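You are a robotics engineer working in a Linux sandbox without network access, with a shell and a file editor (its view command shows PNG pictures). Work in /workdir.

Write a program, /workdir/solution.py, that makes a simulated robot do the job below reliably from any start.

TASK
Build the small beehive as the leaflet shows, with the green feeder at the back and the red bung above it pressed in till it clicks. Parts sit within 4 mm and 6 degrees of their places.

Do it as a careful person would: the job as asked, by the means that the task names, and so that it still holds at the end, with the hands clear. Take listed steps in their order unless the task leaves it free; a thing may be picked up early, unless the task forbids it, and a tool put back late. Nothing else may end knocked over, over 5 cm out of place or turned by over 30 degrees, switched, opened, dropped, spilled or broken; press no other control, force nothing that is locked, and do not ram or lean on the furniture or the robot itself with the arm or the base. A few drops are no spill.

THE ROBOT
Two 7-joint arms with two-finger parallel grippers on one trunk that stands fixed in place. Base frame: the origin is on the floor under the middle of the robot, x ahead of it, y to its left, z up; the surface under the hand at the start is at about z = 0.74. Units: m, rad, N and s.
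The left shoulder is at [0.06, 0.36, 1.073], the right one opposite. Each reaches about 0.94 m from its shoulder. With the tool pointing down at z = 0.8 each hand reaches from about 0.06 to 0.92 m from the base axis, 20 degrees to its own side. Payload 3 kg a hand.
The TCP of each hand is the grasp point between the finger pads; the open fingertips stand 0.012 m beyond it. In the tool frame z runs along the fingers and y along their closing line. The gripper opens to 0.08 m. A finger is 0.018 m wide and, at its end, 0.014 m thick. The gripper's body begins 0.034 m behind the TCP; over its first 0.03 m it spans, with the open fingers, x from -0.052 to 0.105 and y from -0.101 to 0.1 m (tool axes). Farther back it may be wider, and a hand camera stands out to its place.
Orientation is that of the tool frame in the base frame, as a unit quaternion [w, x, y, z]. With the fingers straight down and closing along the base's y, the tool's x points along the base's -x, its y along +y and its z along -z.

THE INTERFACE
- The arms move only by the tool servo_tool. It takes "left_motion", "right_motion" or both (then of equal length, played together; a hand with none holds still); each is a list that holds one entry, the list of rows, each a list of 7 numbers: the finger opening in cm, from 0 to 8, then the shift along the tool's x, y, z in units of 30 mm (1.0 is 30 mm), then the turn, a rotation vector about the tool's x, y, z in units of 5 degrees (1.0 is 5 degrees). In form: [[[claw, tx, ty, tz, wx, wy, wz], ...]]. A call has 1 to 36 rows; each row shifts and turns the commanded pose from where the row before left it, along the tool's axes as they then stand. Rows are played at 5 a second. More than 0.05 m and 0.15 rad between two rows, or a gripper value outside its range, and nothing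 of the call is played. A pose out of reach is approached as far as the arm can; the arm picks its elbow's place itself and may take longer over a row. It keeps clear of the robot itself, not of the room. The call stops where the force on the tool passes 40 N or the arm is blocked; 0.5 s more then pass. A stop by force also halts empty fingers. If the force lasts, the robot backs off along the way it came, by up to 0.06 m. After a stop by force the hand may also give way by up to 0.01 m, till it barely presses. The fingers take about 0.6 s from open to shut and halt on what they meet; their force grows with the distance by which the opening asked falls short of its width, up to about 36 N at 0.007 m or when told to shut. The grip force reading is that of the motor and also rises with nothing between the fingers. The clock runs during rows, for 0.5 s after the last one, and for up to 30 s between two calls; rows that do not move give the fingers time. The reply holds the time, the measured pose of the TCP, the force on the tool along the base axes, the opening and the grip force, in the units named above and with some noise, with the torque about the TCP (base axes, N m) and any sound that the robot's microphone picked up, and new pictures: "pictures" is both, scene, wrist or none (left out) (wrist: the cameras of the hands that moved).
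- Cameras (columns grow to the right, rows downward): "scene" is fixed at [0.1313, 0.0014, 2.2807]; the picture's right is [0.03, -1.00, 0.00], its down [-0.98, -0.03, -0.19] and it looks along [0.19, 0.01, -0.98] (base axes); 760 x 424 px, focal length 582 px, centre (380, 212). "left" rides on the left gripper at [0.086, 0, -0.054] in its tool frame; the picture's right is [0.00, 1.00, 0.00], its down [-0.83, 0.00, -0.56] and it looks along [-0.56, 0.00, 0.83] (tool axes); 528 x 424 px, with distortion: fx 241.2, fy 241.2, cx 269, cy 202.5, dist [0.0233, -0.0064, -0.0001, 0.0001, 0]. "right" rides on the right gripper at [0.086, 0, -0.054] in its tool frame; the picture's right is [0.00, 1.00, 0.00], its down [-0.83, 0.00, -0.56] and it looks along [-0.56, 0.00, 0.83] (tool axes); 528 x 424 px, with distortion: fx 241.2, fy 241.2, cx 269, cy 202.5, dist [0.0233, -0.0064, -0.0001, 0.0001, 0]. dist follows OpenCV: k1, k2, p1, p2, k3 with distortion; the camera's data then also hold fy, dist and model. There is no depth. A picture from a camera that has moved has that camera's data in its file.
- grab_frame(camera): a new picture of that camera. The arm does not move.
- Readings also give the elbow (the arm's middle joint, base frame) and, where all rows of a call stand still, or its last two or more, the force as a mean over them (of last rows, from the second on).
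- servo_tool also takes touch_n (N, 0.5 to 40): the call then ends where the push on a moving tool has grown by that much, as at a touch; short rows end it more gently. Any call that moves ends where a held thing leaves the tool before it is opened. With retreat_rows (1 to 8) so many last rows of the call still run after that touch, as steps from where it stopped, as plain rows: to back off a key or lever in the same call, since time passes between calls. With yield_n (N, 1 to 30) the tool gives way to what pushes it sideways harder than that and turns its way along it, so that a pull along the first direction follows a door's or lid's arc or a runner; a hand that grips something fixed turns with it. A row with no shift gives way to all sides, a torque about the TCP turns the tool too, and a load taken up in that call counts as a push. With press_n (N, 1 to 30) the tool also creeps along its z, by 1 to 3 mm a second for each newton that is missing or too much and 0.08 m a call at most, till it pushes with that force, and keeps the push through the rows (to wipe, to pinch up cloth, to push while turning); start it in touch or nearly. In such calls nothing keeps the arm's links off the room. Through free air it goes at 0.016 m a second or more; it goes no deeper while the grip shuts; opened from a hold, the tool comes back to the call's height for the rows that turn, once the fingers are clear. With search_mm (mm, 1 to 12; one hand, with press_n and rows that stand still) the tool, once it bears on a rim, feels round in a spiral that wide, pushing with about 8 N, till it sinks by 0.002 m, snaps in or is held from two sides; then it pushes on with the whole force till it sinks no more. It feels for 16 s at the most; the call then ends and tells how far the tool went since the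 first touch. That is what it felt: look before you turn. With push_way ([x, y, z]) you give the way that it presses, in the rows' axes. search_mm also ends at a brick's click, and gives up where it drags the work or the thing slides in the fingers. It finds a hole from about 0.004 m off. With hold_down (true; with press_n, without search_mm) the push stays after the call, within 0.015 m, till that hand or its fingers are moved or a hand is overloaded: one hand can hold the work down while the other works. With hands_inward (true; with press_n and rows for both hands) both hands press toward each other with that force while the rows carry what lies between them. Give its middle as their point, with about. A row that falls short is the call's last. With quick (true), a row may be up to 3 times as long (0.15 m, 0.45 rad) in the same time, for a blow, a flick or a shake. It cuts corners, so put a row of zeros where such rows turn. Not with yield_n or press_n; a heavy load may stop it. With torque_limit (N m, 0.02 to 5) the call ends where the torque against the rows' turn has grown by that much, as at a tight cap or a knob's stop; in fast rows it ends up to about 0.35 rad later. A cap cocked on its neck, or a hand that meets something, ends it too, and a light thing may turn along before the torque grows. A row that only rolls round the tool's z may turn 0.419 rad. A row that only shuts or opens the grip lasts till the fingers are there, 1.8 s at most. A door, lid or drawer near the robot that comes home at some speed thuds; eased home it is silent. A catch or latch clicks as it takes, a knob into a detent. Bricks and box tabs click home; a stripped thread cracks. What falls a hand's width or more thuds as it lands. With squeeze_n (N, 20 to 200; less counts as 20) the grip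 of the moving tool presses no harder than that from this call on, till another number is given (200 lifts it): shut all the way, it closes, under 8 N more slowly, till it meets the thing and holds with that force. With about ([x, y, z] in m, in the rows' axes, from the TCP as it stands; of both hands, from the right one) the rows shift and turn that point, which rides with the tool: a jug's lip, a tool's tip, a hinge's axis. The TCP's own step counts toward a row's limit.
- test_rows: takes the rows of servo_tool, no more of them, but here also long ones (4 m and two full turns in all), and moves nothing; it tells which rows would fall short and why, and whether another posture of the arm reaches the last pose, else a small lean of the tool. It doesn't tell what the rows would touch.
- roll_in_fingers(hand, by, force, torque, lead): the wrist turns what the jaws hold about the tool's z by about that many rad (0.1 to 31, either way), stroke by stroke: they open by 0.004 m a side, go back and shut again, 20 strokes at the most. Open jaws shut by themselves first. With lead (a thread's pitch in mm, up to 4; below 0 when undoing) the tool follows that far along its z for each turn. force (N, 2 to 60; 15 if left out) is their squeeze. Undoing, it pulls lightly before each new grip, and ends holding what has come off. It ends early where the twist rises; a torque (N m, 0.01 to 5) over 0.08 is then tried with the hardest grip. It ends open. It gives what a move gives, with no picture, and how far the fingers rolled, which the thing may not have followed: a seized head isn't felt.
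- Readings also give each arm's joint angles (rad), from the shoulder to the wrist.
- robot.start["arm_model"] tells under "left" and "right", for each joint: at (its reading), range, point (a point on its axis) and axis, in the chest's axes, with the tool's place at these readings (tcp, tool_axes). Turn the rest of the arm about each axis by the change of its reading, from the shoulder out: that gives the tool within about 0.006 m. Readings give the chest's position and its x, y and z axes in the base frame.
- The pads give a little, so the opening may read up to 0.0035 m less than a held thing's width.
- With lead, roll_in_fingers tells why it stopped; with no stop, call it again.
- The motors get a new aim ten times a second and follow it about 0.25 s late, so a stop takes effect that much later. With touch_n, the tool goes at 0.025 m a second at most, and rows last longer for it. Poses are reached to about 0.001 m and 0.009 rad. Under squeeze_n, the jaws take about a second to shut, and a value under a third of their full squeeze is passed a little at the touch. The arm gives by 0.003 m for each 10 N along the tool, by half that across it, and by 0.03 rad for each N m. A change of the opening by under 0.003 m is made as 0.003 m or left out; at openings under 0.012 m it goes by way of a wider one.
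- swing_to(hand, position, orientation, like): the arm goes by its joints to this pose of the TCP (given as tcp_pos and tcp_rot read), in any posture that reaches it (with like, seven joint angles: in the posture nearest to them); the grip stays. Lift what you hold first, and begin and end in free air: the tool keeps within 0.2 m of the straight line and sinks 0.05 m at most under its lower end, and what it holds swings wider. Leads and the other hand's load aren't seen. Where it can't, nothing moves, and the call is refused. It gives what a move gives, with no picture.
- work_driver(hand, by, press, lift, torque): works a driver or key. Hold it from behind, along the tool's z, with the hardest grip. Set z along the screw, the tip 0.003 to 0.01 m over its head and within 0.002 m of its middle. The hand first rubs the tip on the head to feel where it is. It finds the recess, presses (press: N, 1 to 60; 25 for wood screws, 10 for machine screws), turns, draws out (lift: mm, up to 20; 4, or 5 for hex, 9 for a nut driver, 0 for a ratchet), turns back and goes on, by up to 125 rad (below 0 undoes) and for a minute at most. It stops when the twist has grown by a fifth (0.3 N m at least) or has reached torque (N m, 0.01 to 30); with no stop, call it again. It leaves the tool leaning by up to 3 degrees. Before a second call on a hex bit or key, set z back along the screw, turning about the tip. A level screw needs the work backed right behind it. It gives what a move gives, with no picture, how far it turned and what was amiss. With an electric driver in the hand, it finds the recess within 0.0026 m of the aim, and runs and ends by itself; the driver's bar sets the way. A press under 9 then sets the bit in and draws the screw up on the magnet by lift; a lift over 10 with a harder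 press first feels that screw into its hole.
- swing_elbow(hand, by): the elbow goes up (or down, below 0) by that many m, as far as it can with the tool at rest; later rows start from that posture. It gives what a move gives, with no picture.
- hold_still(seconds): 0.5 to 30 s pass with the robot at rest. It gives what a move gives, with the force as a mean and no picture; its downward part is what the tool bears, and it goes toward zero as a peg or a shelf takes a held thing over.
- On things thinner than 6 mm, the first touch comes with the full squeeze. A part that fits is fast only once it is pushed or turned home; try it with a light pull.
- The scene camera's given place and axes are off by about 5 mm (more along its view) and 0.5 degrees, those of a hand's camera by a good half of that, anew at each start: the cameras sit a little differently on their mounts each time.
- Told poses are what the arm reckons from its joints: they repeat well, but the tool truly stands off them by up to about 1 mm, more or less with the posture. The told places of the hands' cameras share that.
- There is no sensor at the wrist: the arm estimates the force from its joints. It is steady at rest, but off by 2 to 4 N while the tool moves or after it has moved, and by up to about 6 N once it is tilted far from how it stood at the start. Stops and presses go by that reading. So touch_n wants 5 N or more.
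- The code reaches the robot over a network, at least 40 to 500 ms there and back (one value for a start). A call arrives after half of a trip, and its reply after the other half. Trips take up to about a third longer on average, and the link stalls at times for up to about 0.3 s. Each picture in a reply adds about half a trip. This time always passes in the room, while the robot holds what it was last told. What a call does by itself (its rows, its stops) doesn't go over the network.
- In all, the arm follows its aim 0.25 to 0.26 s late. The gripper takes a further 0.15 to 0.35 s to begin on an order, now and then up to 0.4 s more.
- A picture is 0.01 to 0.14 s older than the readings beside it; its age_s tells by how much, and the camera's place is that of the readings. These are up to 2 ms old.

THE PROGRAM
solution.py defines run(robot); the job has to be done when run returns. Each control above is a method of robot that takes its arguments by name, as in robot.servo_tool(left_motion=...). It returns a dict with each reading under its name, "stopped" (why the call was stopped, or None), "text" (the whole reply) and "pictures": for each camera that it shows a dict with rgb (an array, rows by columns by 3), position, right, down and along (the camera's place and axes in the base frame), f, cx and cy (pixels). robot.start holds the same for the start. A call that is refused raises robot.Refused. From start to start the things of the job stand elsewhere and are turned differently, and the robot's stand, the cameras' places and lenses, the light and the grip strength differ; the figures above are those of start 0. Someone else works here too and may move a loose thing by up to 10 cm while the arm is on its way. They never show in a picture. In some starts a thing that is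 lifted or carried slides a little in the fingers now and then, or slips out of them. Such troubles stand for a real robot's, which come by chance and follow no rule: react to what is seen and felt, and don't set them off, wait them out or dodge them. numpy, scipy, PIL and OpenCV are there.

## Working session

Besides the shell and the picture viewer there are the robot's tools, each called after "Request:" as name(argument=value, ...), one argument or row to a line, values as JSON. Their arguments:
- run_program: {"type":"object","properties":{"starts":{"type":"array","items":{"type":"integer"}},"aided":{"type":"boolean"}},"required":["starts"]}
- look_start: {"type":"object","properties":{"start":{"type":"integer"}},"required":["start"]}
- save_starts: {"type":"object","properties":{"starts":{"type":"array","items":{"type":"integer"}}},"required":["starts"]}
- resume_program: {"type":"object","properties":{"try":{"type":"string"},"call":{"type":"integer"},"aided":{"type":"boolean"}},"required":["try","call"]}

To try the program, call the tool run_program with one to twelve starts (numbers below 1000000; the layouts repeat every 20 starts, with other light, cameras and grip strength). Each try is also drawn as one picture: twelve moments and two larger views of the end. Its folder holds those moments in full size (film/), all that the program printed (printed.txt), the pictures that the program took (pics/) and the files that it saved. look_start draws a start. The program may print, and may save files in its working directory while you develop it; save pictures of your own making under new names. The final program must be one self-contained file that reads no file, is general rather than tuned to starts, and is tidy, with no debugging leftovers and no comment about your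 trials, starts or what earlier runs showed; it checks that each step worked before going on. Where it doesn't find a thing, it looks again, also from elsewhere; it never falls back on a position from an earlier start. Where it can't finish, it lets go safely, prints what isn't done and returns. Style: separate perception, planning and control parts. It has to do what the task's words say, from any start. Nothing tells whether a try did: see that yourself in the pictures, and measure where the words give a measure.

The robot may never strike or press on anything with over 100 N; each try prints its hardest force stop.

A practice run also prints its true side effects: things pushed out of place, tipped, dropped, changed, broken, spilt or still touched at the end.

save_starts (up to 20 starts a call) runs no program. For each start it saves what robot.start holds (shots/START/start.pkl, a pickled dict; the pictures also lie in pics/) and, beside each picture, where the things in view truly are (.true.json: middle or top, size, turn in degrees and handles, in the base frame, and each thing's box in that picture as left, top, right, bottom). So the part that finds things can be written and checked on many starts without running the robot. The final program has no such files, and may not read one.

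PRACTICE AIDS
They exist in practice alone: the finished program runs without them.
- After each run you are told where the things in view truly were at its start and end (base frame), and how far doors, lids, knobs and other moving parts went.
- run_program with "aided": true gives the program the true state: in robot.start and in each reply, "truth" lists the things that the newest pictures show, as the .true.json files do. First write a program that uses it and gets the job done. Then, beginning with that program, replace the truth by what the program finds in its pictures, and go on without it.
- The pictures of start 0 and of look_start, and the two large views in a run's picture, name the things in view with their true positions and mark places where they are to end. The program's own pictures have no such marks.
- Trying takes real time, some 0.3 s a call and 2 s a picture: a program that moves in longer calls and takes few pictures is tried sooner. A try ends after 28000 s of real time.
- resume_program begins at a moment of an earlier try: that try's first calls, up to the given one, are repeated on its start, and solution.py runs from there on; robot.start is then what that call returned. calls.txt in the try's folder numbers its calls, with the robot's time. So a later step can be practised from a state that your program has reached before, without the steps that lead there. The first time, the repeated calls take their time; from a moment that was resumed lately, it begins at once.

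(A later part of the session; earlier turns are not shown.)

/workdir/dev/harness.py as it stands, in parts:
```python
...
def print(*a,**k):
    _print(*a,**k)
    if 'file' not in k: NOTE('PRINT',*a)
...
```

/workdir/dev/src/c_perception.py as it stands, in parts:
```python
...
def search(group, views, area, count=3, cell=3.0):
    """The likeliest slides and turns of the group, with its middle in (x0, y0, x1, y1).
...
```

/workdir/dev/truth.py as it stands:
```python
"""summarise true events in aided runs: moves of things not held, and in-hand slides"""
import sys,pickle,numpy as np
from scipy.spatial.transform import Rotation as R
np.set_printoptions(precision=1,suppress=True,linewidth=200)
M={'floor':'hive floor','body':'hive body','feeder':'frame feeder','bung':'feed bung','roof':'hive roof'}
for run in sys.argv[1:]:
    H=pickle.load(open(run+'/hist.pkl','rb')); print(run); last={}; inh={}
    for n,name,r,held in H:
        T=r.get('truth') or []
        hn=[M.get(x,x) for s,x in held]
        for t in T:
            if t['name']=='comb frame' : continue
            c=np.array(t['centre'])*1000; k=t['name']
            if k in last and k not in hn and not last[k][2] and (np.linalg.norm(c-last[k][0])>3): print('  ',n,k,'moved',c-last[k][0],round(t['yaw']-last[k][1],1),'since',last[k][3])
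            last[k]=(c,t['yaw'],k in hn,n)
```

Request:
run_program(
  starts=[0,1,2,3,5,6,7,8],
  aided=true,
)

```text
start 0: the program ran to its end; ended at 866 s after 486 calls; force stops 0; side effects: none; picture: runs/015_start0/film.png
truly, at the start (base frame, m): hive floor middle [0.643, 0.139, 0.767], turned 83.0 degrees; entrance block middle [0.482, 0.519, 0.748], turned -113.0 degrees; hive body middle [0.636, 0.357, 0.796], turned -86.0 degrees; comb frame middle [0.404, 0.339, 0.793], turned 5.0 degrees; comb frame middle [0.407, 0.305, 0.793], turned 5.0 degrees; comb frame middle [0.413, 0.237, 0.793], turned 5.0 degrees; comb frame middle [0.416, 0.204, 0.793], turned 5.0 degrees; frame feeder middle [0.41, 0.271, 0.793], turned 5.0 degrees; crown board middle [0.329, 0.014, 0.751], turned -178.0 degrees; queen cage middle [0.329, -0.127, 0.767], turned 173.0 degrees; hive roof middle [0.555, -0.089, 0.782], turned -74.0 degrees; feed bung middle [0.335, -0.319, 0.75], turned -135.0 degrees; frame stand middle [0.41, 0.271, 0.789], turned 5.0 degrees; cage block middle [0.42, -0.275, 0.755], turned -90.0 degrees
truly, at the end (base frame, m): hive floor middle [0.644, 0.139, 0.767], turned 83.0 degrees; hive body middle [0.626, 0.142, 0.84], turned -97.0 degrees; hive roof middle [0.626, 0.14, 0.924], turned 83.0 degrees; frame stand middle [0.41, 0.27, 0.789], turned 5.0 degrees
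Trouble: the fingers closed to 0 mm at the entrance block.
Trouble: the body would not go into its seat.
Trouble: the queen cage was never twice in the same place.

start 1: the program ran to its end; ended at 255 s after 138 calls; force stops 0; side effects: none; picture: runs/015_start1/film.png
truly, at the start (base frame, m): hive floor middle [0.703, 0.128, 0.767], turned 90.0 degrees; entrance block middle [0.563, 0.558, 0.748], turned 143.0 degrees; hive body middle [0.717, 0.342, 0.796], turned -81.0 degrees; comb frame middle [0.436, 0.415, 0.793], turned -10.0 degrees; comb frame middle [0.43, 0.382, 0.793], turned -10.0 degrees; comb frame middle [0.419, 0.315, 0.793], turned -10.0 degrees; comb frame middle [0.413, 0.281, 0.793], turned -10.0 degrees; frame feeder middle [0.424, 0.348, 0.793], turned -10.0 degrees; crown board middle [0.418, -0.109, 0.751], turned -10.0 degrees; queen cage middle [0.546, -0.382, 0.767], turned 124.0 degrees; hive roof middle [0.644, -0.09, 0.782], turned 81.0 degrees; feed bung middle [0.387, -0.307, 0.75], turned 168.0 degrees; frame stand middle [0.424, 0.348, 0.789], turned -10.0 degrees; leaflet middle [0.905, -0.231, 0.873], turned -93.0 degrees; cage block middle [0.47, -0.275, 0.755], turned -90.0 degrees
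truly, at the end (base frame, m): hive floor middle [0.703, 0.128, 0.767], turned 90.0 degrees; entrance block middle [0.78, 0.127, 0.776], turned 90.0 degrees; hive body middle [0.686, 0.128, 0.84], turned -90.0 degrees; comb frame middle [0.436, 0.416, 0.793], turned -10.0 degrees; comb frame middle [0.43, 0.383, 0.793], turned -10.0 degrees; comb frame middle [0.419, 0.315, 0.793], turned -10.0 degrees; comb frame middle [0.533, 0.03, 0.777], turned 69.0 degrees; frame feeder middle [0.618, 0.129, 0.844], turned -90.0 degrees; crown board middle [0.418, -0.109, 0.751], turned -10.0 degrees; queen cage middle [0.546, -0.382, 0.767], turned 124.0 degrees; hive roof middle [0.644, -0.09, 0.782], turned 81.0 degrees; feed bung middle [0.387, -0.307, 0.75], turned 168.0 degrees; frame stand middle [0.425, 0.349, 0.789], turned -10.0 degrees
Trouble: the comb frame slipped out of the fingers.
Trouble: there is no room to move things apart.
Trouble: there is no room to move things apart.
Trouble: there is no room to move things apart.
Trouble: there is no room to move things apart.
Trouble: there is no room to move things apart.
Stopped: gave up on the comb frame. Not done: comb frame, comb frame, comb frame, comb frame, crown board, bung, queen cage, roof.

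start 2: the program ran to its end; ended at 750 s after 418 calls; force stops 0; side effects: mh bung is still touched; picture: runs/015_start2/film.png
truly, at the start (base frame, m): hive floor middle [0.602, 0.15, 0.767], turned -92.0 degrees; entrance block middle [0.661, 0.477, 0.748], turned -97.0 degrees; hive body middle [0.881, 0.271, 0.796], turned -101.0 degrees; comb frame middle [0.496, 0.416, 0.793], turned 0.0 degrees; comb frame middle [0.496, 0.382, 0.793], turned 0.0 degrees; comb frame middle [0.496, 0.314, 0.793], turned 0.0 degrees; comb frame middle [0.496, 0.28, 0.793], turned 0.0 degrees; frame feeder middle [0.496, 0.348, 0.793], turned 0.0 degrees; crown board middle [0.451, -0.054, 0.751], turned -3.0 degrees; queen cage middle [0.686, -0.292, 0.767], turned 160.0 degrees; hive roof middle [0.673, -0.07, 0.782], turned -1.0 degrees; feed bung middle [0.441, -0.196, 0.75], turned 116.0 degrees; frame stand middle [0.496, 0.348, 0.789], turned 0.0 degrees; cage block middle [0.52, -0.225, 0.755], turned -90.0 degrees
truly, at the end (base frame, m): hive floor middle [0.602, 0.15, 0.767], turned -92.0 degrees; entrance block middle [0.525, 0.153, 0.776], turned -92.0 degrees; hive body middle [0.619, 0.149, 0.84], turned -92.0 degrees; comb frame middle [0.619, 0.15, 0.844], turned -92.0 degrees; frame feeder middle [0.687, 0.146, 0.844], turned -93.0 degrees; crown board middle [0.618, 0.15, 0.901], turned -92.0 degrees; queen cage middle [0.686, -0.292, 0.767], turned 160.0 degrees; hive roof middle [0.673, -0.07, 0.782], turned -1.0 degrees; feed bung middle [0.351, -0.58, 1.065], turned 7.0 degrees; frame stand middle [0.496, 0.348, 0.789], turned 0.0 degrees
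Trouble: the bung cannot be seated as it is held.
Trouble: the bung slipped out of the fingers.
Trouble: the bung was never twice in the same place.
Trouble: the bung was never twice in the same place.
Trouble: the bung cannot be seated as it is held.
Stopped: the bung slipped out of the fingers. Not done: bung, queen cage, roof.

start 3: the program ran to its end; ended at 837 s after 432 calls; force stops 2, the hardest at 40 N; side effects: mh bung is still touched; picture: runs/015_start3/film.png
truly, at the start (base frame, m): hive floor middle [0.53, 0.045, 0.767], turned -91.0 degrees; entrance block middle [0.533, 0.448, 0.748], turned -167.0 degrees; hive body middle [0.649, 0.293, 0.796], turned -93.0 degrees; comb frame middle [0.413, 0.354, 0.793], turned -13.0 degrees; comb frame middle [0.405, 0.321, 0.793], turned -13.0 degrees; comb frame middle [0.391, 0.254, 0.793], turned -13.0 degrees; comb frame middle [0.383, 0.221, 0.793], turned -13.0 degrees; frame feeder middle [0.398, 0.287, 0.793], turned -13.0 degrees; crown board middle [0.368, -0.178, 0.751], turned 6.0 degrees; queen cage middle [0.319, -0.351, 0.767], turned 80.0 degrees; hive roof middle [0.598, -0.191, 0.782], turned 166.0 degrees; feed bung middle [0.304, -0.403, 0.75], turned 14.0 degrees; frame stand middle [0.398, 0.287, 0.789], turned -13.0 degrees; leaflet middle [0.856, -0.287, 0.873], turned -87.0 degrees; cage block middle [0.42, -0.325, 0.755], turned -90.0 degrees
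truly, at the end (base frame, m): hive floor middle [0.531, 0.045, 0.767], turned -91.0 degrees; hive body middle [0.549, 0.045, 0.84], turned -91.0 degrees; comb frame middle [0.481, 0.045, 0.844], turned -91.0 degrees; comb frame middle [0.515, 0.046, 0.844], turned -91.0 degrees; comb frame middle [0.549, 0.045, 0.844], turned -91.0 degrees; crown board middle [0.412, -0.566, 1.117], turned 119.0 degrees; queen cage middle [0.319, -0.351, 0.767], turned 80.0 degrees; hive roof middle [0.598, -0.191, 0.782], turned 166.0 degrees; feed bung middle [0.356, -0.581, 1.07], turned 52.0 degrees; cage block middle [0.42, -0.325, 0.755], turned -90.0 degrees; frame stand middle [0.399, 0.289, 0.789], turned -13.0 degrees
Trouble: the bung cannot be seated as it is held.
Trouble: the bung cannot be seated as it is held.
Trouble: the bung cannot be seated as it is held.
Stopped: the right hand met something on its way. Not done: bung, queen cage, roof.

start 5: the program ran to its end; ended at 1025 s after 463 calls; force stops 0; side effects: none; picture: runs/015_start5/film.png
truly, at the start (base frame, m): hive floor middle [0.6, 0.148, 0.767], turned -82.0 degrees; entrance block middle [0.55, 0.617, 0.748], turned 102.0 degrees; hive body middle [0.775, 0.364, 0.796], turned 106.0 degrees; comb frame middle [0.478, 0.423, 0.793], turned -6.0 degrees; comb frame middle [0.475, 0.389, 0.793], turned -6.0 degrees; comb frame middle [0.468, 0.321, 0.793], turned -6.0 degrees; comb frame middle [0.464, 0.287, 0.793], turned -6.0 degrees; frame feeder middle [0.471, 0.355, 0.793], turned -6.0 degrees; crown board middle [0.507, -0.066, 0.751], turned 5.0 degrees; queen cage middle [0.563, -0.306, 0.767], turned 146.0 degrees; hive roof middle [0.695, -0.099, 0.782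], turned 2.0 degrees; feed bung middle [0.397, -0.216, 0.75], turned -94.0 degrees; frame stand middle [0.471, 0.355, 0.789], turned -6.0 degrees; cage block middle [0.52, -0.225, 0.755], turned -90.0 degrees
truly, at the end (base frame, m): hive floor middle [0.6, 0.148, 0.767], turned -82.0 degrees; hive body middle [0.618, 0.151, 0.84], turned 98.0 degrees; comb frame middle [0.618, 0.151, 0.844], turned -82.0 degrees; crown board middle [0.617, 0.15, 0.9], turned -82.0 degrees; queen cage middle [0.574, -0.293, 0.75], turned 136.0 degrees; hive roof middle [0.695, -0.099, 0.782], turned 2.0 degrees; feed bung middle [0.689, 0.131, 0.9], turned -113.0 degrees; frame stand middle [0.471, 0.356, 0.789], turned -6.0 degrees
Trouble: the body slipped out of the fingers.
Trouble: the queen cage cannot be seated as it is held.
Trouble: the queen cage is nowhere to be seen.
Trouble: the queen cage is nowhere to be seen.
Trouble: the queen cage is nowhere to be seen.
Trouble: the queen cage is nowhere to be seen.
Trouble: the queen cage is nowhere to be seen.
Stopped: gave up on the queen cage. Not done: queen cage, roof.

start 6: the program ran to its end; ended at 723 s after 382 calls; force stops 0; side effects: none; picture: runs/015_start6/film.png
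truly, at the start (base frame, m): hive floor middle [0.539, 0.033, 0.767], turned -92.0 degrees; entrance block middle [0.659, 0.435, 0.748], turned 154.0 degrees; hive body middle [0.804, 0.201, 0.796], turned 24.0 degrees; comb frame middle [0.511, 0.378, 0.793], turned -2.0 degrees; comb frame middle [0.51, 0.344, 0.793], turned -2.0 degrees; comb frame middle [0.508, 0.276, 0.793], turned -2.0 degrees; comb frame middle [0.507, 0.242, 0.793], turned -2.0 degrees; frame feeder middle [0.509, 0.31, 0.793], turned -2.0 degrees; crown board middle [0.477, -0.185, 0.751], turned -3.0 degrees; queen cage middle [0.375, -0.313, 0.767], turned -65.0 degrees; hive roof middle [0.695, -0.243, 0.782], turned -176.0 degrees; feed bung middle [0.449, -0.361, 0.75], turned 67.0 degrees; frame stand middle [0.509, 0.31, 0.789], turned -2.0 degrees; cage block middle [0.52, -0.325, 0.755], turned -90.0 degrees; leaflet middle [0.957, -0.231, 0.873], turned -89.0 degrees
truly, at the end (base frame, m): hive floor middle [0.54, 0.033, 0.767], turned -92.0 degrees; entrance block middle [0.463, 0.036, 0.776], turned 88.0 degrees; hive body middle [0.558, 0.033, 0.84], turned -92.0 degrees; comb frame middle [0.592, 0.032, 0.844], turned -92.0 degrees; comb frame middle [0.558, 0.033, 0.844], turned -92.0 degrees; comb frame middle [0.524, 0.034, 0.844], turned -91.0 degrees; comb frame middle [0.49, 0.036, 0.844], turned -92.0 degrees; frame feeder middle [0.626, 0.031, 0.844], turned -92.0 degrees; crown board middle [0.478, -0.185, 0.751], turned -3.0 degrees; queen cage middle [0.375, -0.313, 0.767], turned -65.0 degrees; hive roof middle [0.695, -0.243, 0.782], turned -176.0 degrees; feed bung middle [0.449, -0.361, 0.75], turned 67.0 degrees; frame stand middle [0.509, 0.312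, 0.789], turned -2.0 degrees; cage block middle [0.52, -0.325, 0.755], turned -90.0 degrees
Trouble: the comb frame slipped out of the fingers.
Trouble: the crown board would not go into its seat.
Trouble: the crown board would not go into its seat.
Stopped: the crown board slipped out of the fingers. Not done: crown board, bung, queen cage, roof.

start 7: the program ran to its end; ended at 1442 s after 693 calls; force stops 0; side effects: none; picture: runs/015_start7/film.png
truly, at the start (base frame, m): hive floor middle [0.537, -0.002, 0.767], turned -87.0 degrees; entrance block middle [0.439, 0.398, 0.748], turned -96.0 degrees; hive body middle [0.795, 0.126, 0.796], turned 158.0 degrees; comb frame middle [0.408, 0.269, 0.793], turned -2.0 degrees; comb frame middle [0.407, 0.235, 0.793], turned -2.0 degrees; comb frame middle [0.405, 0.167, 0.793], turned -2.0 degrees; comb frame middle [0.404, 0.133, 0.793], turned -2.0 degrees; frame feeder middle [0.406, 0.201, 0.793], turned -2.0 degrees; crown board middle [0.411, -0.233, 0.751], turned 2.0 degrees; queen cage middle [0.519, -0.445, 0.767], turned -27.0 degrees; hive roof middle [0.611, -0.279, 0.782], turned -4.0 degrees; feed bung middle [0.446, -0.447, 0.75], turned 163.0 degrees; cage block middle [0.47, -0.375, 0.755], turned -90.0 degrees; frame stand middle [0.406, 0.201, 0.789], turned -2.0 degrees; leaflet middle [0.871, -0.348, 0.873], turned -80.0 degrees
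truly, at the end (base frame, m): hive floor middle [0.537, -0.002, 0.767], turned -87.0 degrees; entrance block middle [0.46, -0.005, 0.776], turned -87.0 degrees; hive body middle [0.554, -0.001, 0.84], turned 93.0 degrees; comb frame middle [0.486, -0.005, 0.844], turned -87.0 degrees; comb frame middle [0.521, -0.002, 0.844], turned -87.0 degrees; comb frame middle [0.554, 0.0, 0.844], turned -87.0 degrees; comb frame middle [0.588, 0.001, 0.844], turned -87.0 degrees; frame feeder middle [0.622, 0.004, 0.844], turned -87.0 degrees; crown board middle [0.438, -0.233, 0.751], turned 4.0 degrees; queen cage middle [0.519, -0.445, 0.767], turned -27.0 degrees; hive roof middle [0.611, -0.279, 0.782], turned -4.0 degrees; feed bung middle [0.446, -0.447, 0.75], turned 163.0 degrees; cage block middle [0.47, -0.375, 0.755], turned -90.0 degrees
Trouble: the fingers closed to 0 mm at the body.
Trouble: the crown board would not go into its seat.
Trouble: the crown board would not go into its seat.
Trouble: the crown board would not go into its seat.
Trouble: the crown board would not go into its seat.
Trouble: the crown board would not go into its seat.
Trouble: the crown board would not go into its seat.
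Stopped: gave up on the crown board. Not done: crown board, bung, queen cage, roof.

start 8: the program ran to its end; ended at 391 s after 226 calls; force stops 0; side effects: none; picture: runs/015_start8/film.png
truly, at the start (base frame, m): hive floor middle [0.492, 0.139, 0.767], turned -88.0 degrees; entrance block middle [0.366, 0.516, 0.748], turned -159.0 degrees; hive body middle [0.675, 0.359, 0.796], turned -132.0 degrees; comb frame middle [0.369, 0.408, 0.793], turned -3.0 degrees; comb frame middle [0.367, 0.374, 0.793], turned -3.0 degrees; comb frame middle [0.363, 0.306, 0.793], turned -3.0 degrees; comb frame middle [0.361, 0.272, 0.793], turned -3.0 degrees; frame feeder middle [0.365, 0.34, 0.793], turned -3.0 degrees; crown board middle [0.373, -0.064, 0.751], turned -6.0 degrees; hive roof middle [0.58, -0.136, 0.782], turned 18.0 degrees; feed bung middle [0.358, -0.261, 0.75], turned -176.0 degrees; cage block middle [0.42, -0.225, 0.755], turned -90.0 degrees; frame stand middle [0.365, 0.34, 0.789], turned -3.0 degrees; leaflet middle [0.815, -0.167, 0.873], turned -89.0 degrees
truly, at the end (base frame, m): hive floor middle [0.493, 0.139, 0.767], turned -88.0 degrees; entrance block middle [0.444, 0.122, 0.785], turned 112.0 degrees; hive body middle [0.675, 0.359, 0.796], turned -132.0 degrees; comb frame middle [0.369, 0.408, 0.793], turned -3.0 degrees; comb frame middle [0.367, 0.374, 0.793], turned -3.0 degrees; comb frame middle [0.363, 0.306, 0.793], turned -3.0 degrees; comb frame middle [0.361, 0.272, 0.793], turned -3.0 degrees; frame feeder middle [0.365, 0.34, 0.793], turned -3.0 degrees; crown board middle [0.373, -0.064, 0.751], turned -6.0 degrees; queen cage middle [0.344, -0.206, 0.767], turned 91.0 degrees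; hive roof middle [0.58, -0.136, 0.782], turned 18.0 degrees; feed bung middle [0.358, -0.261, 0.75], turned -176.0 degrees; frame stand middle [0.365, 0.34, 0.789], turned -3.0 degrees
Trouble: the entrance block does not sit in its place.
Trouble: the entrance block would not go into its seat.
Trouble: the entrance block cannot be seated as it is held.
Trouble: the entrance block cannot be seated as it is held.
Trouble: the hand met something on its way down to the entrance block.
Trouble: the hand met something on its way down to the entrance block.
Stopped: gave up on the entrance block. Not done: entrance block, body, feeder, comb frame, comb frame, comb frame, comb frame, crown board, bung, queen cage, roof.
```

```bash
cd /workdir; python dev/slips.py runs/015_*|cut -c1-220; python dev/truth.py runs/015_*; grep -h -B2 -A4 "slipped out" runs/015_start[156]/log.txt | cut -c1-150 | head -50
```

```text
runs/015_start0
   ('left', 'bung') 375:[1.-1.10.] t0 382:[1.-0.10.] t3 393:[1.-0.9.] t5
runs/015_start1
runs/015_start2
   ('left', 'comb frame') 123:[1.1.42.] t0 129:[1.0.46.] t1
   ('right', 'bung') 264:[2.-0.11.] t0 273:[2.-0.11.] t2 279:[2.-0.12.] t4 281:[2.-1.11.] t6 282:[2.-0.10.] t10 284:[3.0.10.] t15 305:[2.-0.8.] t17 311:[2.-0.9.] t3
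   ('right', 'bung') 333:[-0.11.32.] t51
   ('right', 'bung') 408:[-0.-1.8.] t52 415:[-0.0.14.] t79
runs/015_start3
   ('right', 'bung') 295:[-4.0.11.] t0 315:[-3.0.10.] t1 317:[-3.0.8.] t1
   ('right', 'bung') 374:[-5.0.10.] t0 387:[-4.0.10.] t28 388:[-6.0.9.] t5
   ('right', 'bung') 409:[-5.0.9.] t0 428:[-5.0.9.] t22 429:[-6.1.9.] t6 432:[-5.-1.9.] t41
runs/015_start5
   ('left', 'feeder') 118:[-0.0.42.] t0 120:[1.-0.48.] t0
   ('left', 'comb frame') 226:[1.0.43.] t0 228:[1.1.50.] t0
   ('left', 'crown board') 256:[1.1.8.] t0 264:[1.-1.8.] t2 271:[0.-0.8.] t0 272:[1.-0.8.] t2 279:[1.-0.8.] t0 280:[1.-1.7.] t2 283:[1.-0.10.] t2 287:[2.-0.10.] t0
   ('right', 'queen cage') 382:[1.0.27.] t0 392:[1.-0.27.] t11 394:[1.0.28.] t13
runs/015_start6
   ('left', 'body') 79:[-0.65.38.] t1 81:[1.64.47.] t0
   ('right', 'crown board') 326:[2.0.9.] t0 379:[1.-0.47.] t0
runs/015_start7
runs/015_start8
   ('left', 'entrance block') 74:[-4.0.12.] t0 75:[-4.-0.12.] t3 79:[-3.0.13.] t10 82:[-3.0.12.] t0 85:[-4.0.12.] t2 86:[-4.0.11.] t7 92:[-4.0.12.] t11 97:[-4.0.11.] t6 98:[-5.0.12.] t12
   ('left', 'entrance block') 152:[-5.0.2.] t13 153:[-5.0.2.] t11 157:[-5.-0.3.] t8 158:[-5.-1.2.] t10 163:[-5.-0.2.] t3 168:[-5.0.3.] t5
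   ('left', 'entrance block') 186:[-25.0.4.] t13 187:[-25.-0.4.] t5 193:[-25.0.4.] t29
runs/015_start0
   39 entrance block moved [-15.  81.   0.] 0.0 since 38
runs/015_start1
runs/015_start2
   417 feed bung moved [ 0. -1. 23.] 0.0 since 416
   418 feed bung moved [ -71. -372.   84.] -73.0 since 417
runs/015_start3
   45 entrance block moved [19. 35.  0.] 0.0 since 44
   331 crown board moved [ 0. -1. 24.] 0.0 since 330
   335 crown board moved [ -2.   0. -15.] 0.0 since 334
   336 crown board moved [ 1.  0. -9.] 0.0 since 335
   351 crown board moved [ 0. -3. 21.] 0.0 since 350
   352 crown board moved [ 0.  0. 27.] 0.0 since 351
   353 crown board moved [-176. -473.   -3.] 184.0 since 352
   354 crown board moved [  -1.    0. -173.] 0.0 since 353
   355 crown board moved [  1.   0. -21.] 0.0 since 354
   374 crown board moved [ 0. -1. 25.] 0.0 since 373
   375 crown board moved [  0.  -1. 169.] 0.0 since 374
   376 crown board moved [176. 478.   1.] -185.0 since 375
   377 crown board moved [  0.   0. -23.] 0.0 since 376
   380 crown board moved [ -2.   0. -13.] -1.0 since 379
   382 crown board moved [ 0.  0. 13.] 0.0 since 381
   386 crown board moved [ 0.  0. 23.] 0.0 since 385
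   387 crown board moved [-183. -478.  -32.] 179.0 since 386
   388 crown board moved [   6.   -9. -151.] 1.0 since 387
   390 crown board moved [ 1.  0. -3.] 0.0 since 389
   391 crown board moved [-1.  1. -8.] 0.0 since 390
   409 crown board moved [ 0.  0. 24.] 0.0 since 408
   410 crown board moved [  0.   0. 170.] 0.0 since 409
   411 crown board moved [191. 506.  -2.] -200.0 since 410
   412 crown board moved [  1.  -1. -21.] 0.0 since 411
   415 crown board moved [ 71.  16. -14.] -60.0 since 414
   417 crown board moved [-1. -1. 13.] 0.0 since 416
   421 crown board moved [-39.   3. -12.] 29.0 since 420
   423 crown board moved [ 1.  1. 15.] 0.0 since 422
   427 crown board moved [ 0. -1. 22.] 0.0 since 426
   428 crown board moved [-227. -520.  -25.] 230.0 since 427
   429 crown board moved [   5.   -5. -157.] 1.0 since 428
   431 crown board moved [  0.  -1. 174.] 0.0 since 430
   432 crown board moved [  42. -124.  179.] 33.0 since 431
runs/015_start5
runs/015_start6
runs/015_start7
   69 hive body moved [ 47. -71.   0.] -4.0 since 68
runs/015_start8
123  227 seized comb frame 14.3 0.87 0.52
126  235   stop left stopped in row 7 (left hand): the held thing left the tool [0.5516, 0.1933, 1.0022] [-1.2, -1.3, -1.1] []
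126  235 PRINT Trouble: the comb frame slipped out of the fingers.
129  238 DROPPED [551.1 193.1 916.6]
131  240 landed comb frame [ 0.1 -0.  -0.1  0.1 -0.  -0. ] 0.01
131  240 plan comb frame ('left', 3.4, array([25. ,  0. , 86.6]), 12) 0.0s
133  242 locate comb frame False 0.02 [551.1 193.1 782.4] 123.7 0.1s
--
 72  178 seized body 14.0 0.18 0.18
 74  184   stop left stopped in row 10 (left hand): the held thing left the tool [0.7574, 0.4263, 0.9483] [-0.6, 0.5, -0.6] ['heard: thud']
 74  184 PRINT Trouble: the body slipped out of the fingers.
 79  191 landed body [-4.6 -7.8 -0.2  0.1 -0.1  1.1] 0.68
 79  191 plan body ('left', 0.2, array([64.5,  0. , 95. ]), 0) 0.1s
 81  194 locate body True 0.72 [784.1 362.2 796.3] 107.0 1.3s
 81  194 plan body ('left', 0.3, array([64.5,  0. , 95. ]), 0) 0.1s
--
208  416 seized comb frame 14.2 0.88 0.92
209  418   stop left stopped in row 7 (left hand): the held thing left the tool [0.5067, 0.2424, 0.8606] [-0.2, 1.1, 0.0] []
209  418 PRINT Trouble: the comb frame slipped out of the fingers.
215  426 landed comb frame [-1.8  1.4  0.8 -0.   1.3 -0.1] 0.86
215  426 plan comb frame ('left', 1.9, array([ 0.,  0., 85.]), 0) 0.1s
217  428 locate comb frame True 0.81 [505.4 243.7 793.8] -1.8 1.8s
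224  442 seized comb frame 14.1 0.79 0.84
--
376  701 PRINT Trouble: the crown board would not go into its seat.
379  712   stop right stopped in row 30 (right hand): the held thing left the tool [0.4788, -0.1831, 0.7978] [-1.1, 0.3, -0.4] []
379  712 PRINT Stopped: the crown board slipped out of the fingers. Not done: crown board, bung, queen cage, roof.
382  723 END real 772
```

```bash
cd /workdir; for s in 0 1 2 3 5 6 7 8; do echo -n "$s: "; grep -E "lowered" runs/015_start$s/log.txt | python -c "
import sys,re
o=[];last=None
for l in sys.stdin:
    m=re.search(r'lowered (.*) \[(.*)\] (\d+)',l); v=[float(x) for x in m[2].split()]
    o.append(('' if m[1]==last else '| '+m[1][:6]+' ')+'%.0f'%(-v[2]-int(m[3]))); last=m[1]
print(' '.join(o))"; done; grep -A22 "plan body" runs/015_start0/log.txt | head -24| cut -c1-150; grep -A14 "plan crown" runs/015_start7/log.txt | head -22| cut -c1-150
```

```text
0: | entran 0 | body 7 7 7 8 7 9 7 6 0 | feeder -1 | comb f 10 0 10 10 0 1 -0 | crown  7 0 | bung 5 | queen  1 | roof 1
1: | entran 1 | body -0 | feeder 1
2: | entran -0 | body -0 | feeder -1 | comb f 3 -0 0 0 | crown  0 | bung 4
3: | entran 0 | body 0 | feeder -0 | comb f -0 9 -0 10 -0 -1 | crown  7 0 | bung 4 0 7 7 7
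5: | entran 0 | body 1 | feeder 0 | comb f -0 -0 -0 -0 | crown  4 4 4 1 | bung 4
6: | entran 10 0 | body -1 | feeder 0 | comb f -0 -0 -0 -0 | crown  6 8 8 8 8 8 8 8 7 6 7 8 8 7 7 7
7: | entran -0 | body -0 | feeder -0 | comb f 0 -1 0 -0 | crown  8 8 8 8 8 8 7 8 6 7 7 7 8 8 8 8 5 7 7 7 7 7 6 6 6 7 6 7 7 6 7 7 6 6 7 7 7 7 7 7 6 6 8 6 7 7 6 6
8: | entran 0 6 7 10 8 5 3 5 5 13 21
 82  170 plan body ('left', 0.2, array([64.5,  0. , 95. ]), 0) 0.1s
 84  174 locate body True 0.65 [637.2 357.  796.2] 93.7 2.0s
 91  188 seized body 14.0 0.68 0.68
 97  198 held body [83.7 68.7] inhand [ 0.6  0.3 -1.1 -0.1  0.4  0. ] obs [-0.2  1.3  0.3 -0.  -0.1  0. ] 1.1s
 98  202   track [ -0.5   0.  -14.9   0.2   0.2   0.2]
 99  203   stop left stopped in row 3 (left hand): TOUCH [0.635, 0.2041, 0.8858] [0.8, 2.6, -4.1] []
 99  203   lowered body [ 0.3  0.3 -7.3  0.2  0.2  0.2] 0
103  206 held body [81.  64.6] inhand [ 0.7  0.3  0.5 -0.  -0.1 -0. ] obs [-0.2  0.9  0.3 -0.1 -0.1  0.1] 1.0s
104  209   track [ -0.7   0.3 -15.6  -0.1  -0.2   0. ]
105  210   stop left stopped in row 4 (left hand): TOUCH [0.6349, 0.2032, 0.8863] [-1.1, 0.4, -1.1] []
105  210   lowered body [ 0.5 -0.5 -7.3 -0.1 -0.3  0.1] 0
109  213 held body [79.7 58.7] inhand [-0.  -0.4  0.1 -0.1  0.1 -0. ] obs [-0.3  0.9  0.4 -0.  -0.   0.3] 1.2s
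110  216   track [ -0.5   0.8 -15.    0.1   0.1   0.1]
111  218   stop left stopped in row 4 (left hand): TOUCH [0.6351, 0.2051, 0.8864] [-1.2, 0.5, -2.6] []
111  218   lowered body [ 0.5  0.3 -7.1  0.1  0.1  0.1] 0
115  221 held body [79.6 57.6] inhand [ 0.1  0.   0.  -0.1 -0.   0.1] obs [-0.3  0.7  0.5 -0.1  0.   0.3] 1.3s
116  224   track [ -0.8  -0.4 -15.1   0.1  -0.2   0.1]
117  225   stop left stopped in row 4 (left hand): TOUCH [0.6358, 0.2034, 0.887] [-1.3, -0.2, -2.0] []
117  225   lowered body [ 0.1  0.1 -7.7  0.1  0.   0.1] 0
121  228 held body [78.4 59.2] inhand [ 0.6  0.  -0.6 -0.  -0.1 -0. ] obs [ 0.   0.9  0.4 -0.1  0.   0.3] 1.1s
122  231   track [ -0.5  -0.1 -14.8  -0.3   0.1   0.1]
123  233   stop left stopped in row 4 (left hand): TOUCH [0.635, 0.2048, 0.8858] [0.2, 0.3, -1.7] []
123  233   lowered body [ 0.1  0.4 -6.9 -0.3  0.1  0.1] 0
--
239  534 plan crown board ('right', 0.4, array([ 0. ,  0. , 19.5]), 0) 0.0s
243  547 locate crown board True 0.9 [ 411.2 -232.3  751. ] 2.5 0.6s
250  562 seized crown board 13.4 0.73 0.73
257  578 held crown board [70.6 60.6] inhand [ 0.1  1.  -0.3  0.1  0.2 -0. ] obs [-0.1  1.8  1.6 -0.2 -0.1  0. ] 1.1s
258  582   track [ -0.7  -0.1 -12.4  -0.   -0.3  -0.2]
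259  584   stop right stopped in row 3 (right hand): TOUCH [0.5548, -0.0066, 0.9164] [0.4, -0.8, -0.1] []
259  584   lowered crown board [-0.1 -0.6 -7.6 -0.  -0.  -0.2] 0
263  587 held crown board [68.2 62.8] inhand [-0.4  0.2 -0.2  1.1  0.2  0.1] obs [-0.3  1.8  1.4 -0.2 -0.   0.1] 1.1s
264  592   track [  0.4  -0.  -12.1   0.1   0.4  -0.1]
265  593   stop right stopped in row 3 (right hand): TOUCH [0.5542, -0.0057, 0.9162] [0.3, 0.1, -1.0] []
265  593   lowered crown board [ 0.   0.1 -7.5  0.6  0.1 -0.1] 0
269  597 held crown board [71.4 62.5] inhand [0.4 0.1 0.4 0.3 0.  0.1] obs [-0.3  1.8  1.5 -0.2 -0.1  0.1] 1.3s
270  601   track [  0.    0.5 -11.8   0.   -0.1   0.3]
271  603   stop right stopped in row 3 (right hand): TOUCH [0.5546, -0.0064, 0.917] [0.9, -0.8, -1.1] []
271  603   lowered crown board [-0.3  0.3 -7.7  0.1 -0.1  0.2] 0
--
313  684 plan crown board ('right', 0.3, array([ 0. ,  0. , 19.5]), 0) 0.0s
317  693 locate crown board True 0.9 [ 412.9 -231.9  750.7] 2.5 0.5s
324  707 seized crown board 13.4 0.36 0.36
330  720 held crown board [65.3 57.7] inhand [-0.2  1.  -0.6 -0.1  0.3  0.1] obs [-0.6  2.   1.  -0.2 -0.1  0. ] 1.3s
331  725   track [ -0.2  -0.3 -11.9   0.2   0.2  -0.1]
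332  727   stop right stopped in row 4 (right hand): TOUCH [0.5546, -0.0057, 0.9148] [-0.2, -0.4, 0.0] []
```

```bash
cd /workdir; ls; ls dev dev/src; wc -l dev/src/*.py; cat solution.py; cat dev/harness.py
```

```text
dev
pics
runs
shots
solution.py
start0
v
dev:
X.pkl
__pycache__
col.pkl
colstat.py
ctl0.py
dims.py
dump.py
geo.py
harness.py
layouts.py
lib0.py
load.py
models.py
mont.py
ov.py
refit.py
resid.py
sheet.py
slips.py
src
t_all.py
t_col.py
t_ent.py
t_held.py
t_plan.py
t_survey.py
truth.py

dev/src:
a_geometry.py
b_shapes.py
c_perception.py
d_planning.py
e_control.py
f_job.py
  193 dev/src/a_geometry.py
  121 dev/src/b_shapes.py
  510 dev/src/c_perception.py
  254 dev/src/d_planning.py
  115 dev/src/e_control.py
  318 dev/src/f_job.py
 1511 total
exec(compile(open('/workdir/dev/harness.py').read(),'/workdir/dev/harness.py','exec'))
"""dev wrapper: logs calls, truth and perception results to log.txt; pickles perception inputs"""
import sys,pickle,glob,time,copy,traceback,os
for _f in sorted(glob.glob('/workdir/dev/src/*.py')): exec(compile(open(_f).read(),_f,'exec'))
np.set_printoptions(precision=1,suppress=True,linewidth=200)
LOG=None; N=[0,0.0]; TR={}; B=[None]
def NOTE(*a): print('%3d %4.0f'%tuple(N),*[round(x,2) if isinstance(x,float) else x for x in a],file=LOG,flush=True)
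_print=print
def print(*a,**k):
    _print(*a,**k)
    if 'file' not in k: NOTE('PRINT',*a)
class Proxy:
    def __init__(s,r): s.r=r; s.start=r.start; s.Refused=r.Refused; s.hist=[]
    def __getattr__(s,n):
        def f(**k):
            r=getattr(s.r,n)(**k); N[0]+=1; N[1]=r.get('time',N[1])
            if n=='servo_tool' and (r['stopped'] or 'heard' in r['text']):
                h='left' if 'left_motion' in k else 'right'
                NOTE('  stop',h,str(r['stopped']).split(';')[0][:150].replace('the force on the tool changed by as much as was asked','TOUCH'),r[h+'_tcp_pos'],r[h+'_contact_force'],re.findall('heard: .*',r['text']))
            if 'out of reach' in r.get('text',''): NOTE('  short',r['text'][:400])
            if n=='swing_to': NOTE('  swing',r[k['hand']+'_joint angles'],r['stopped'])
            s.hist.append((N[0],n,{a:b for a,b in r.items() if a not in('pictures','text')},[(a.side,a.held.name) for a in B[0].arms.values() if a.held] if B[0] else []))
            return r
        return f
def wrapm(cls,name,after):
    f=getattr(cls,name)
    def g(self,*a,**k):
        t=time.process_time(); r=f(self,*a,**k); after(self,r,time.process_time()-t,*a,**k); return r
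    setattr(cls,name,g)
def dump(tag,w,views,**k):
    V=[dict(raw=np.clip(v.raw,0,255).round().astype(np.uint8),pose=v.pose,told=v.told,lens=v.lens,white=v.camera.white,hands=[(h.shape.solids[-1].corners[:,1].min()*2+5,h.pose) for h in v.hands]) for v in views]
    os.makedirs('d',exist_ok=True)
    pickle.dump(dict(views=V,things=[(t.name,t.pose,t.carrier and t.carrier.name) for t in w.things],**k),open('d/%03d_%s.pkl'%(N[0],tag),'wb'))
def a_loc(w,r,t,thing,views,radius,**k):
    if len(views)>6: return
    NOTE('locate',thing.name,r,w.support(w.group(thing),views),thing.middle,round(bearing(thing.pose[:2,0]),1),'%.1fs'%t); dump('loc',w,views,i=w.things.index(thing))
wrapm(World,'locate',a_loc)
def a_held(w,r,t,part,tool,views):
    arm=[a for a in B[0].arms.values() if a.held is part][0]
    NOTE('held',part.name,np.array(r)*100,'inhand',offset(np.eye(4),inv(tool)@part.pose@inv(arm.grasp)),'obs',offset(views[1].told@views[1].camera.mount,views[1].pose),'%.1fs'%t); dump('held',w,views,i=w.things.index(part),tool=tool)
wrapm(World,'measure_held',a_held)
wrapm(World,'measure_landed',lambda w,r,t,part,views,**k:dump('seated',w,views,i=w.things.index(part)))
wrapm(World,'discover',lambda w,r,t,g,v:NOTE('discover',[x.name for x in r],w.table,[offset(np.eye(4),a.camera.mount) for a in B[0].arms.values()],'%.0fs'%t,'table',w.table_outline.reshape(-1,2).min(0),w.table_outline.reshape(-1,2).max(0)))
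wrapm(Planner,'grasp',lambda p,r,t,part:NOTE('plan',part.name,r and (r.side,round(float(r.cost),1),r.grip[:3,3],round(180-slant(r.grip))),'%.1fs'%t))
wrapm(Planner,'room_for',lambda p,r,t,part:NOTE('room',part.name,r and (r.part.name,r.grasp.side,r.grasp.grip[:3,3],round(180-slant(r.grasp.grip)),offset(r.part.pose,r.way[-1])),'%.1fs'%t))
_init=Builder.__init__
def init(s,r): _init(s,r); B[0]=s
Builder.__init__=init
_run=run
def run(robot):
    global LOG
    LOG=open('log.txt','w'); p=Proxy(robot); t=time.time()
    try: _run(p)
    except BaseException: NOTE(traceback.format_exc()); raise
    finally: NOTE('END real %.0f'%(time.time()-t)); pickle.dump(p.hist,open('hist.pkl','wb'))
```

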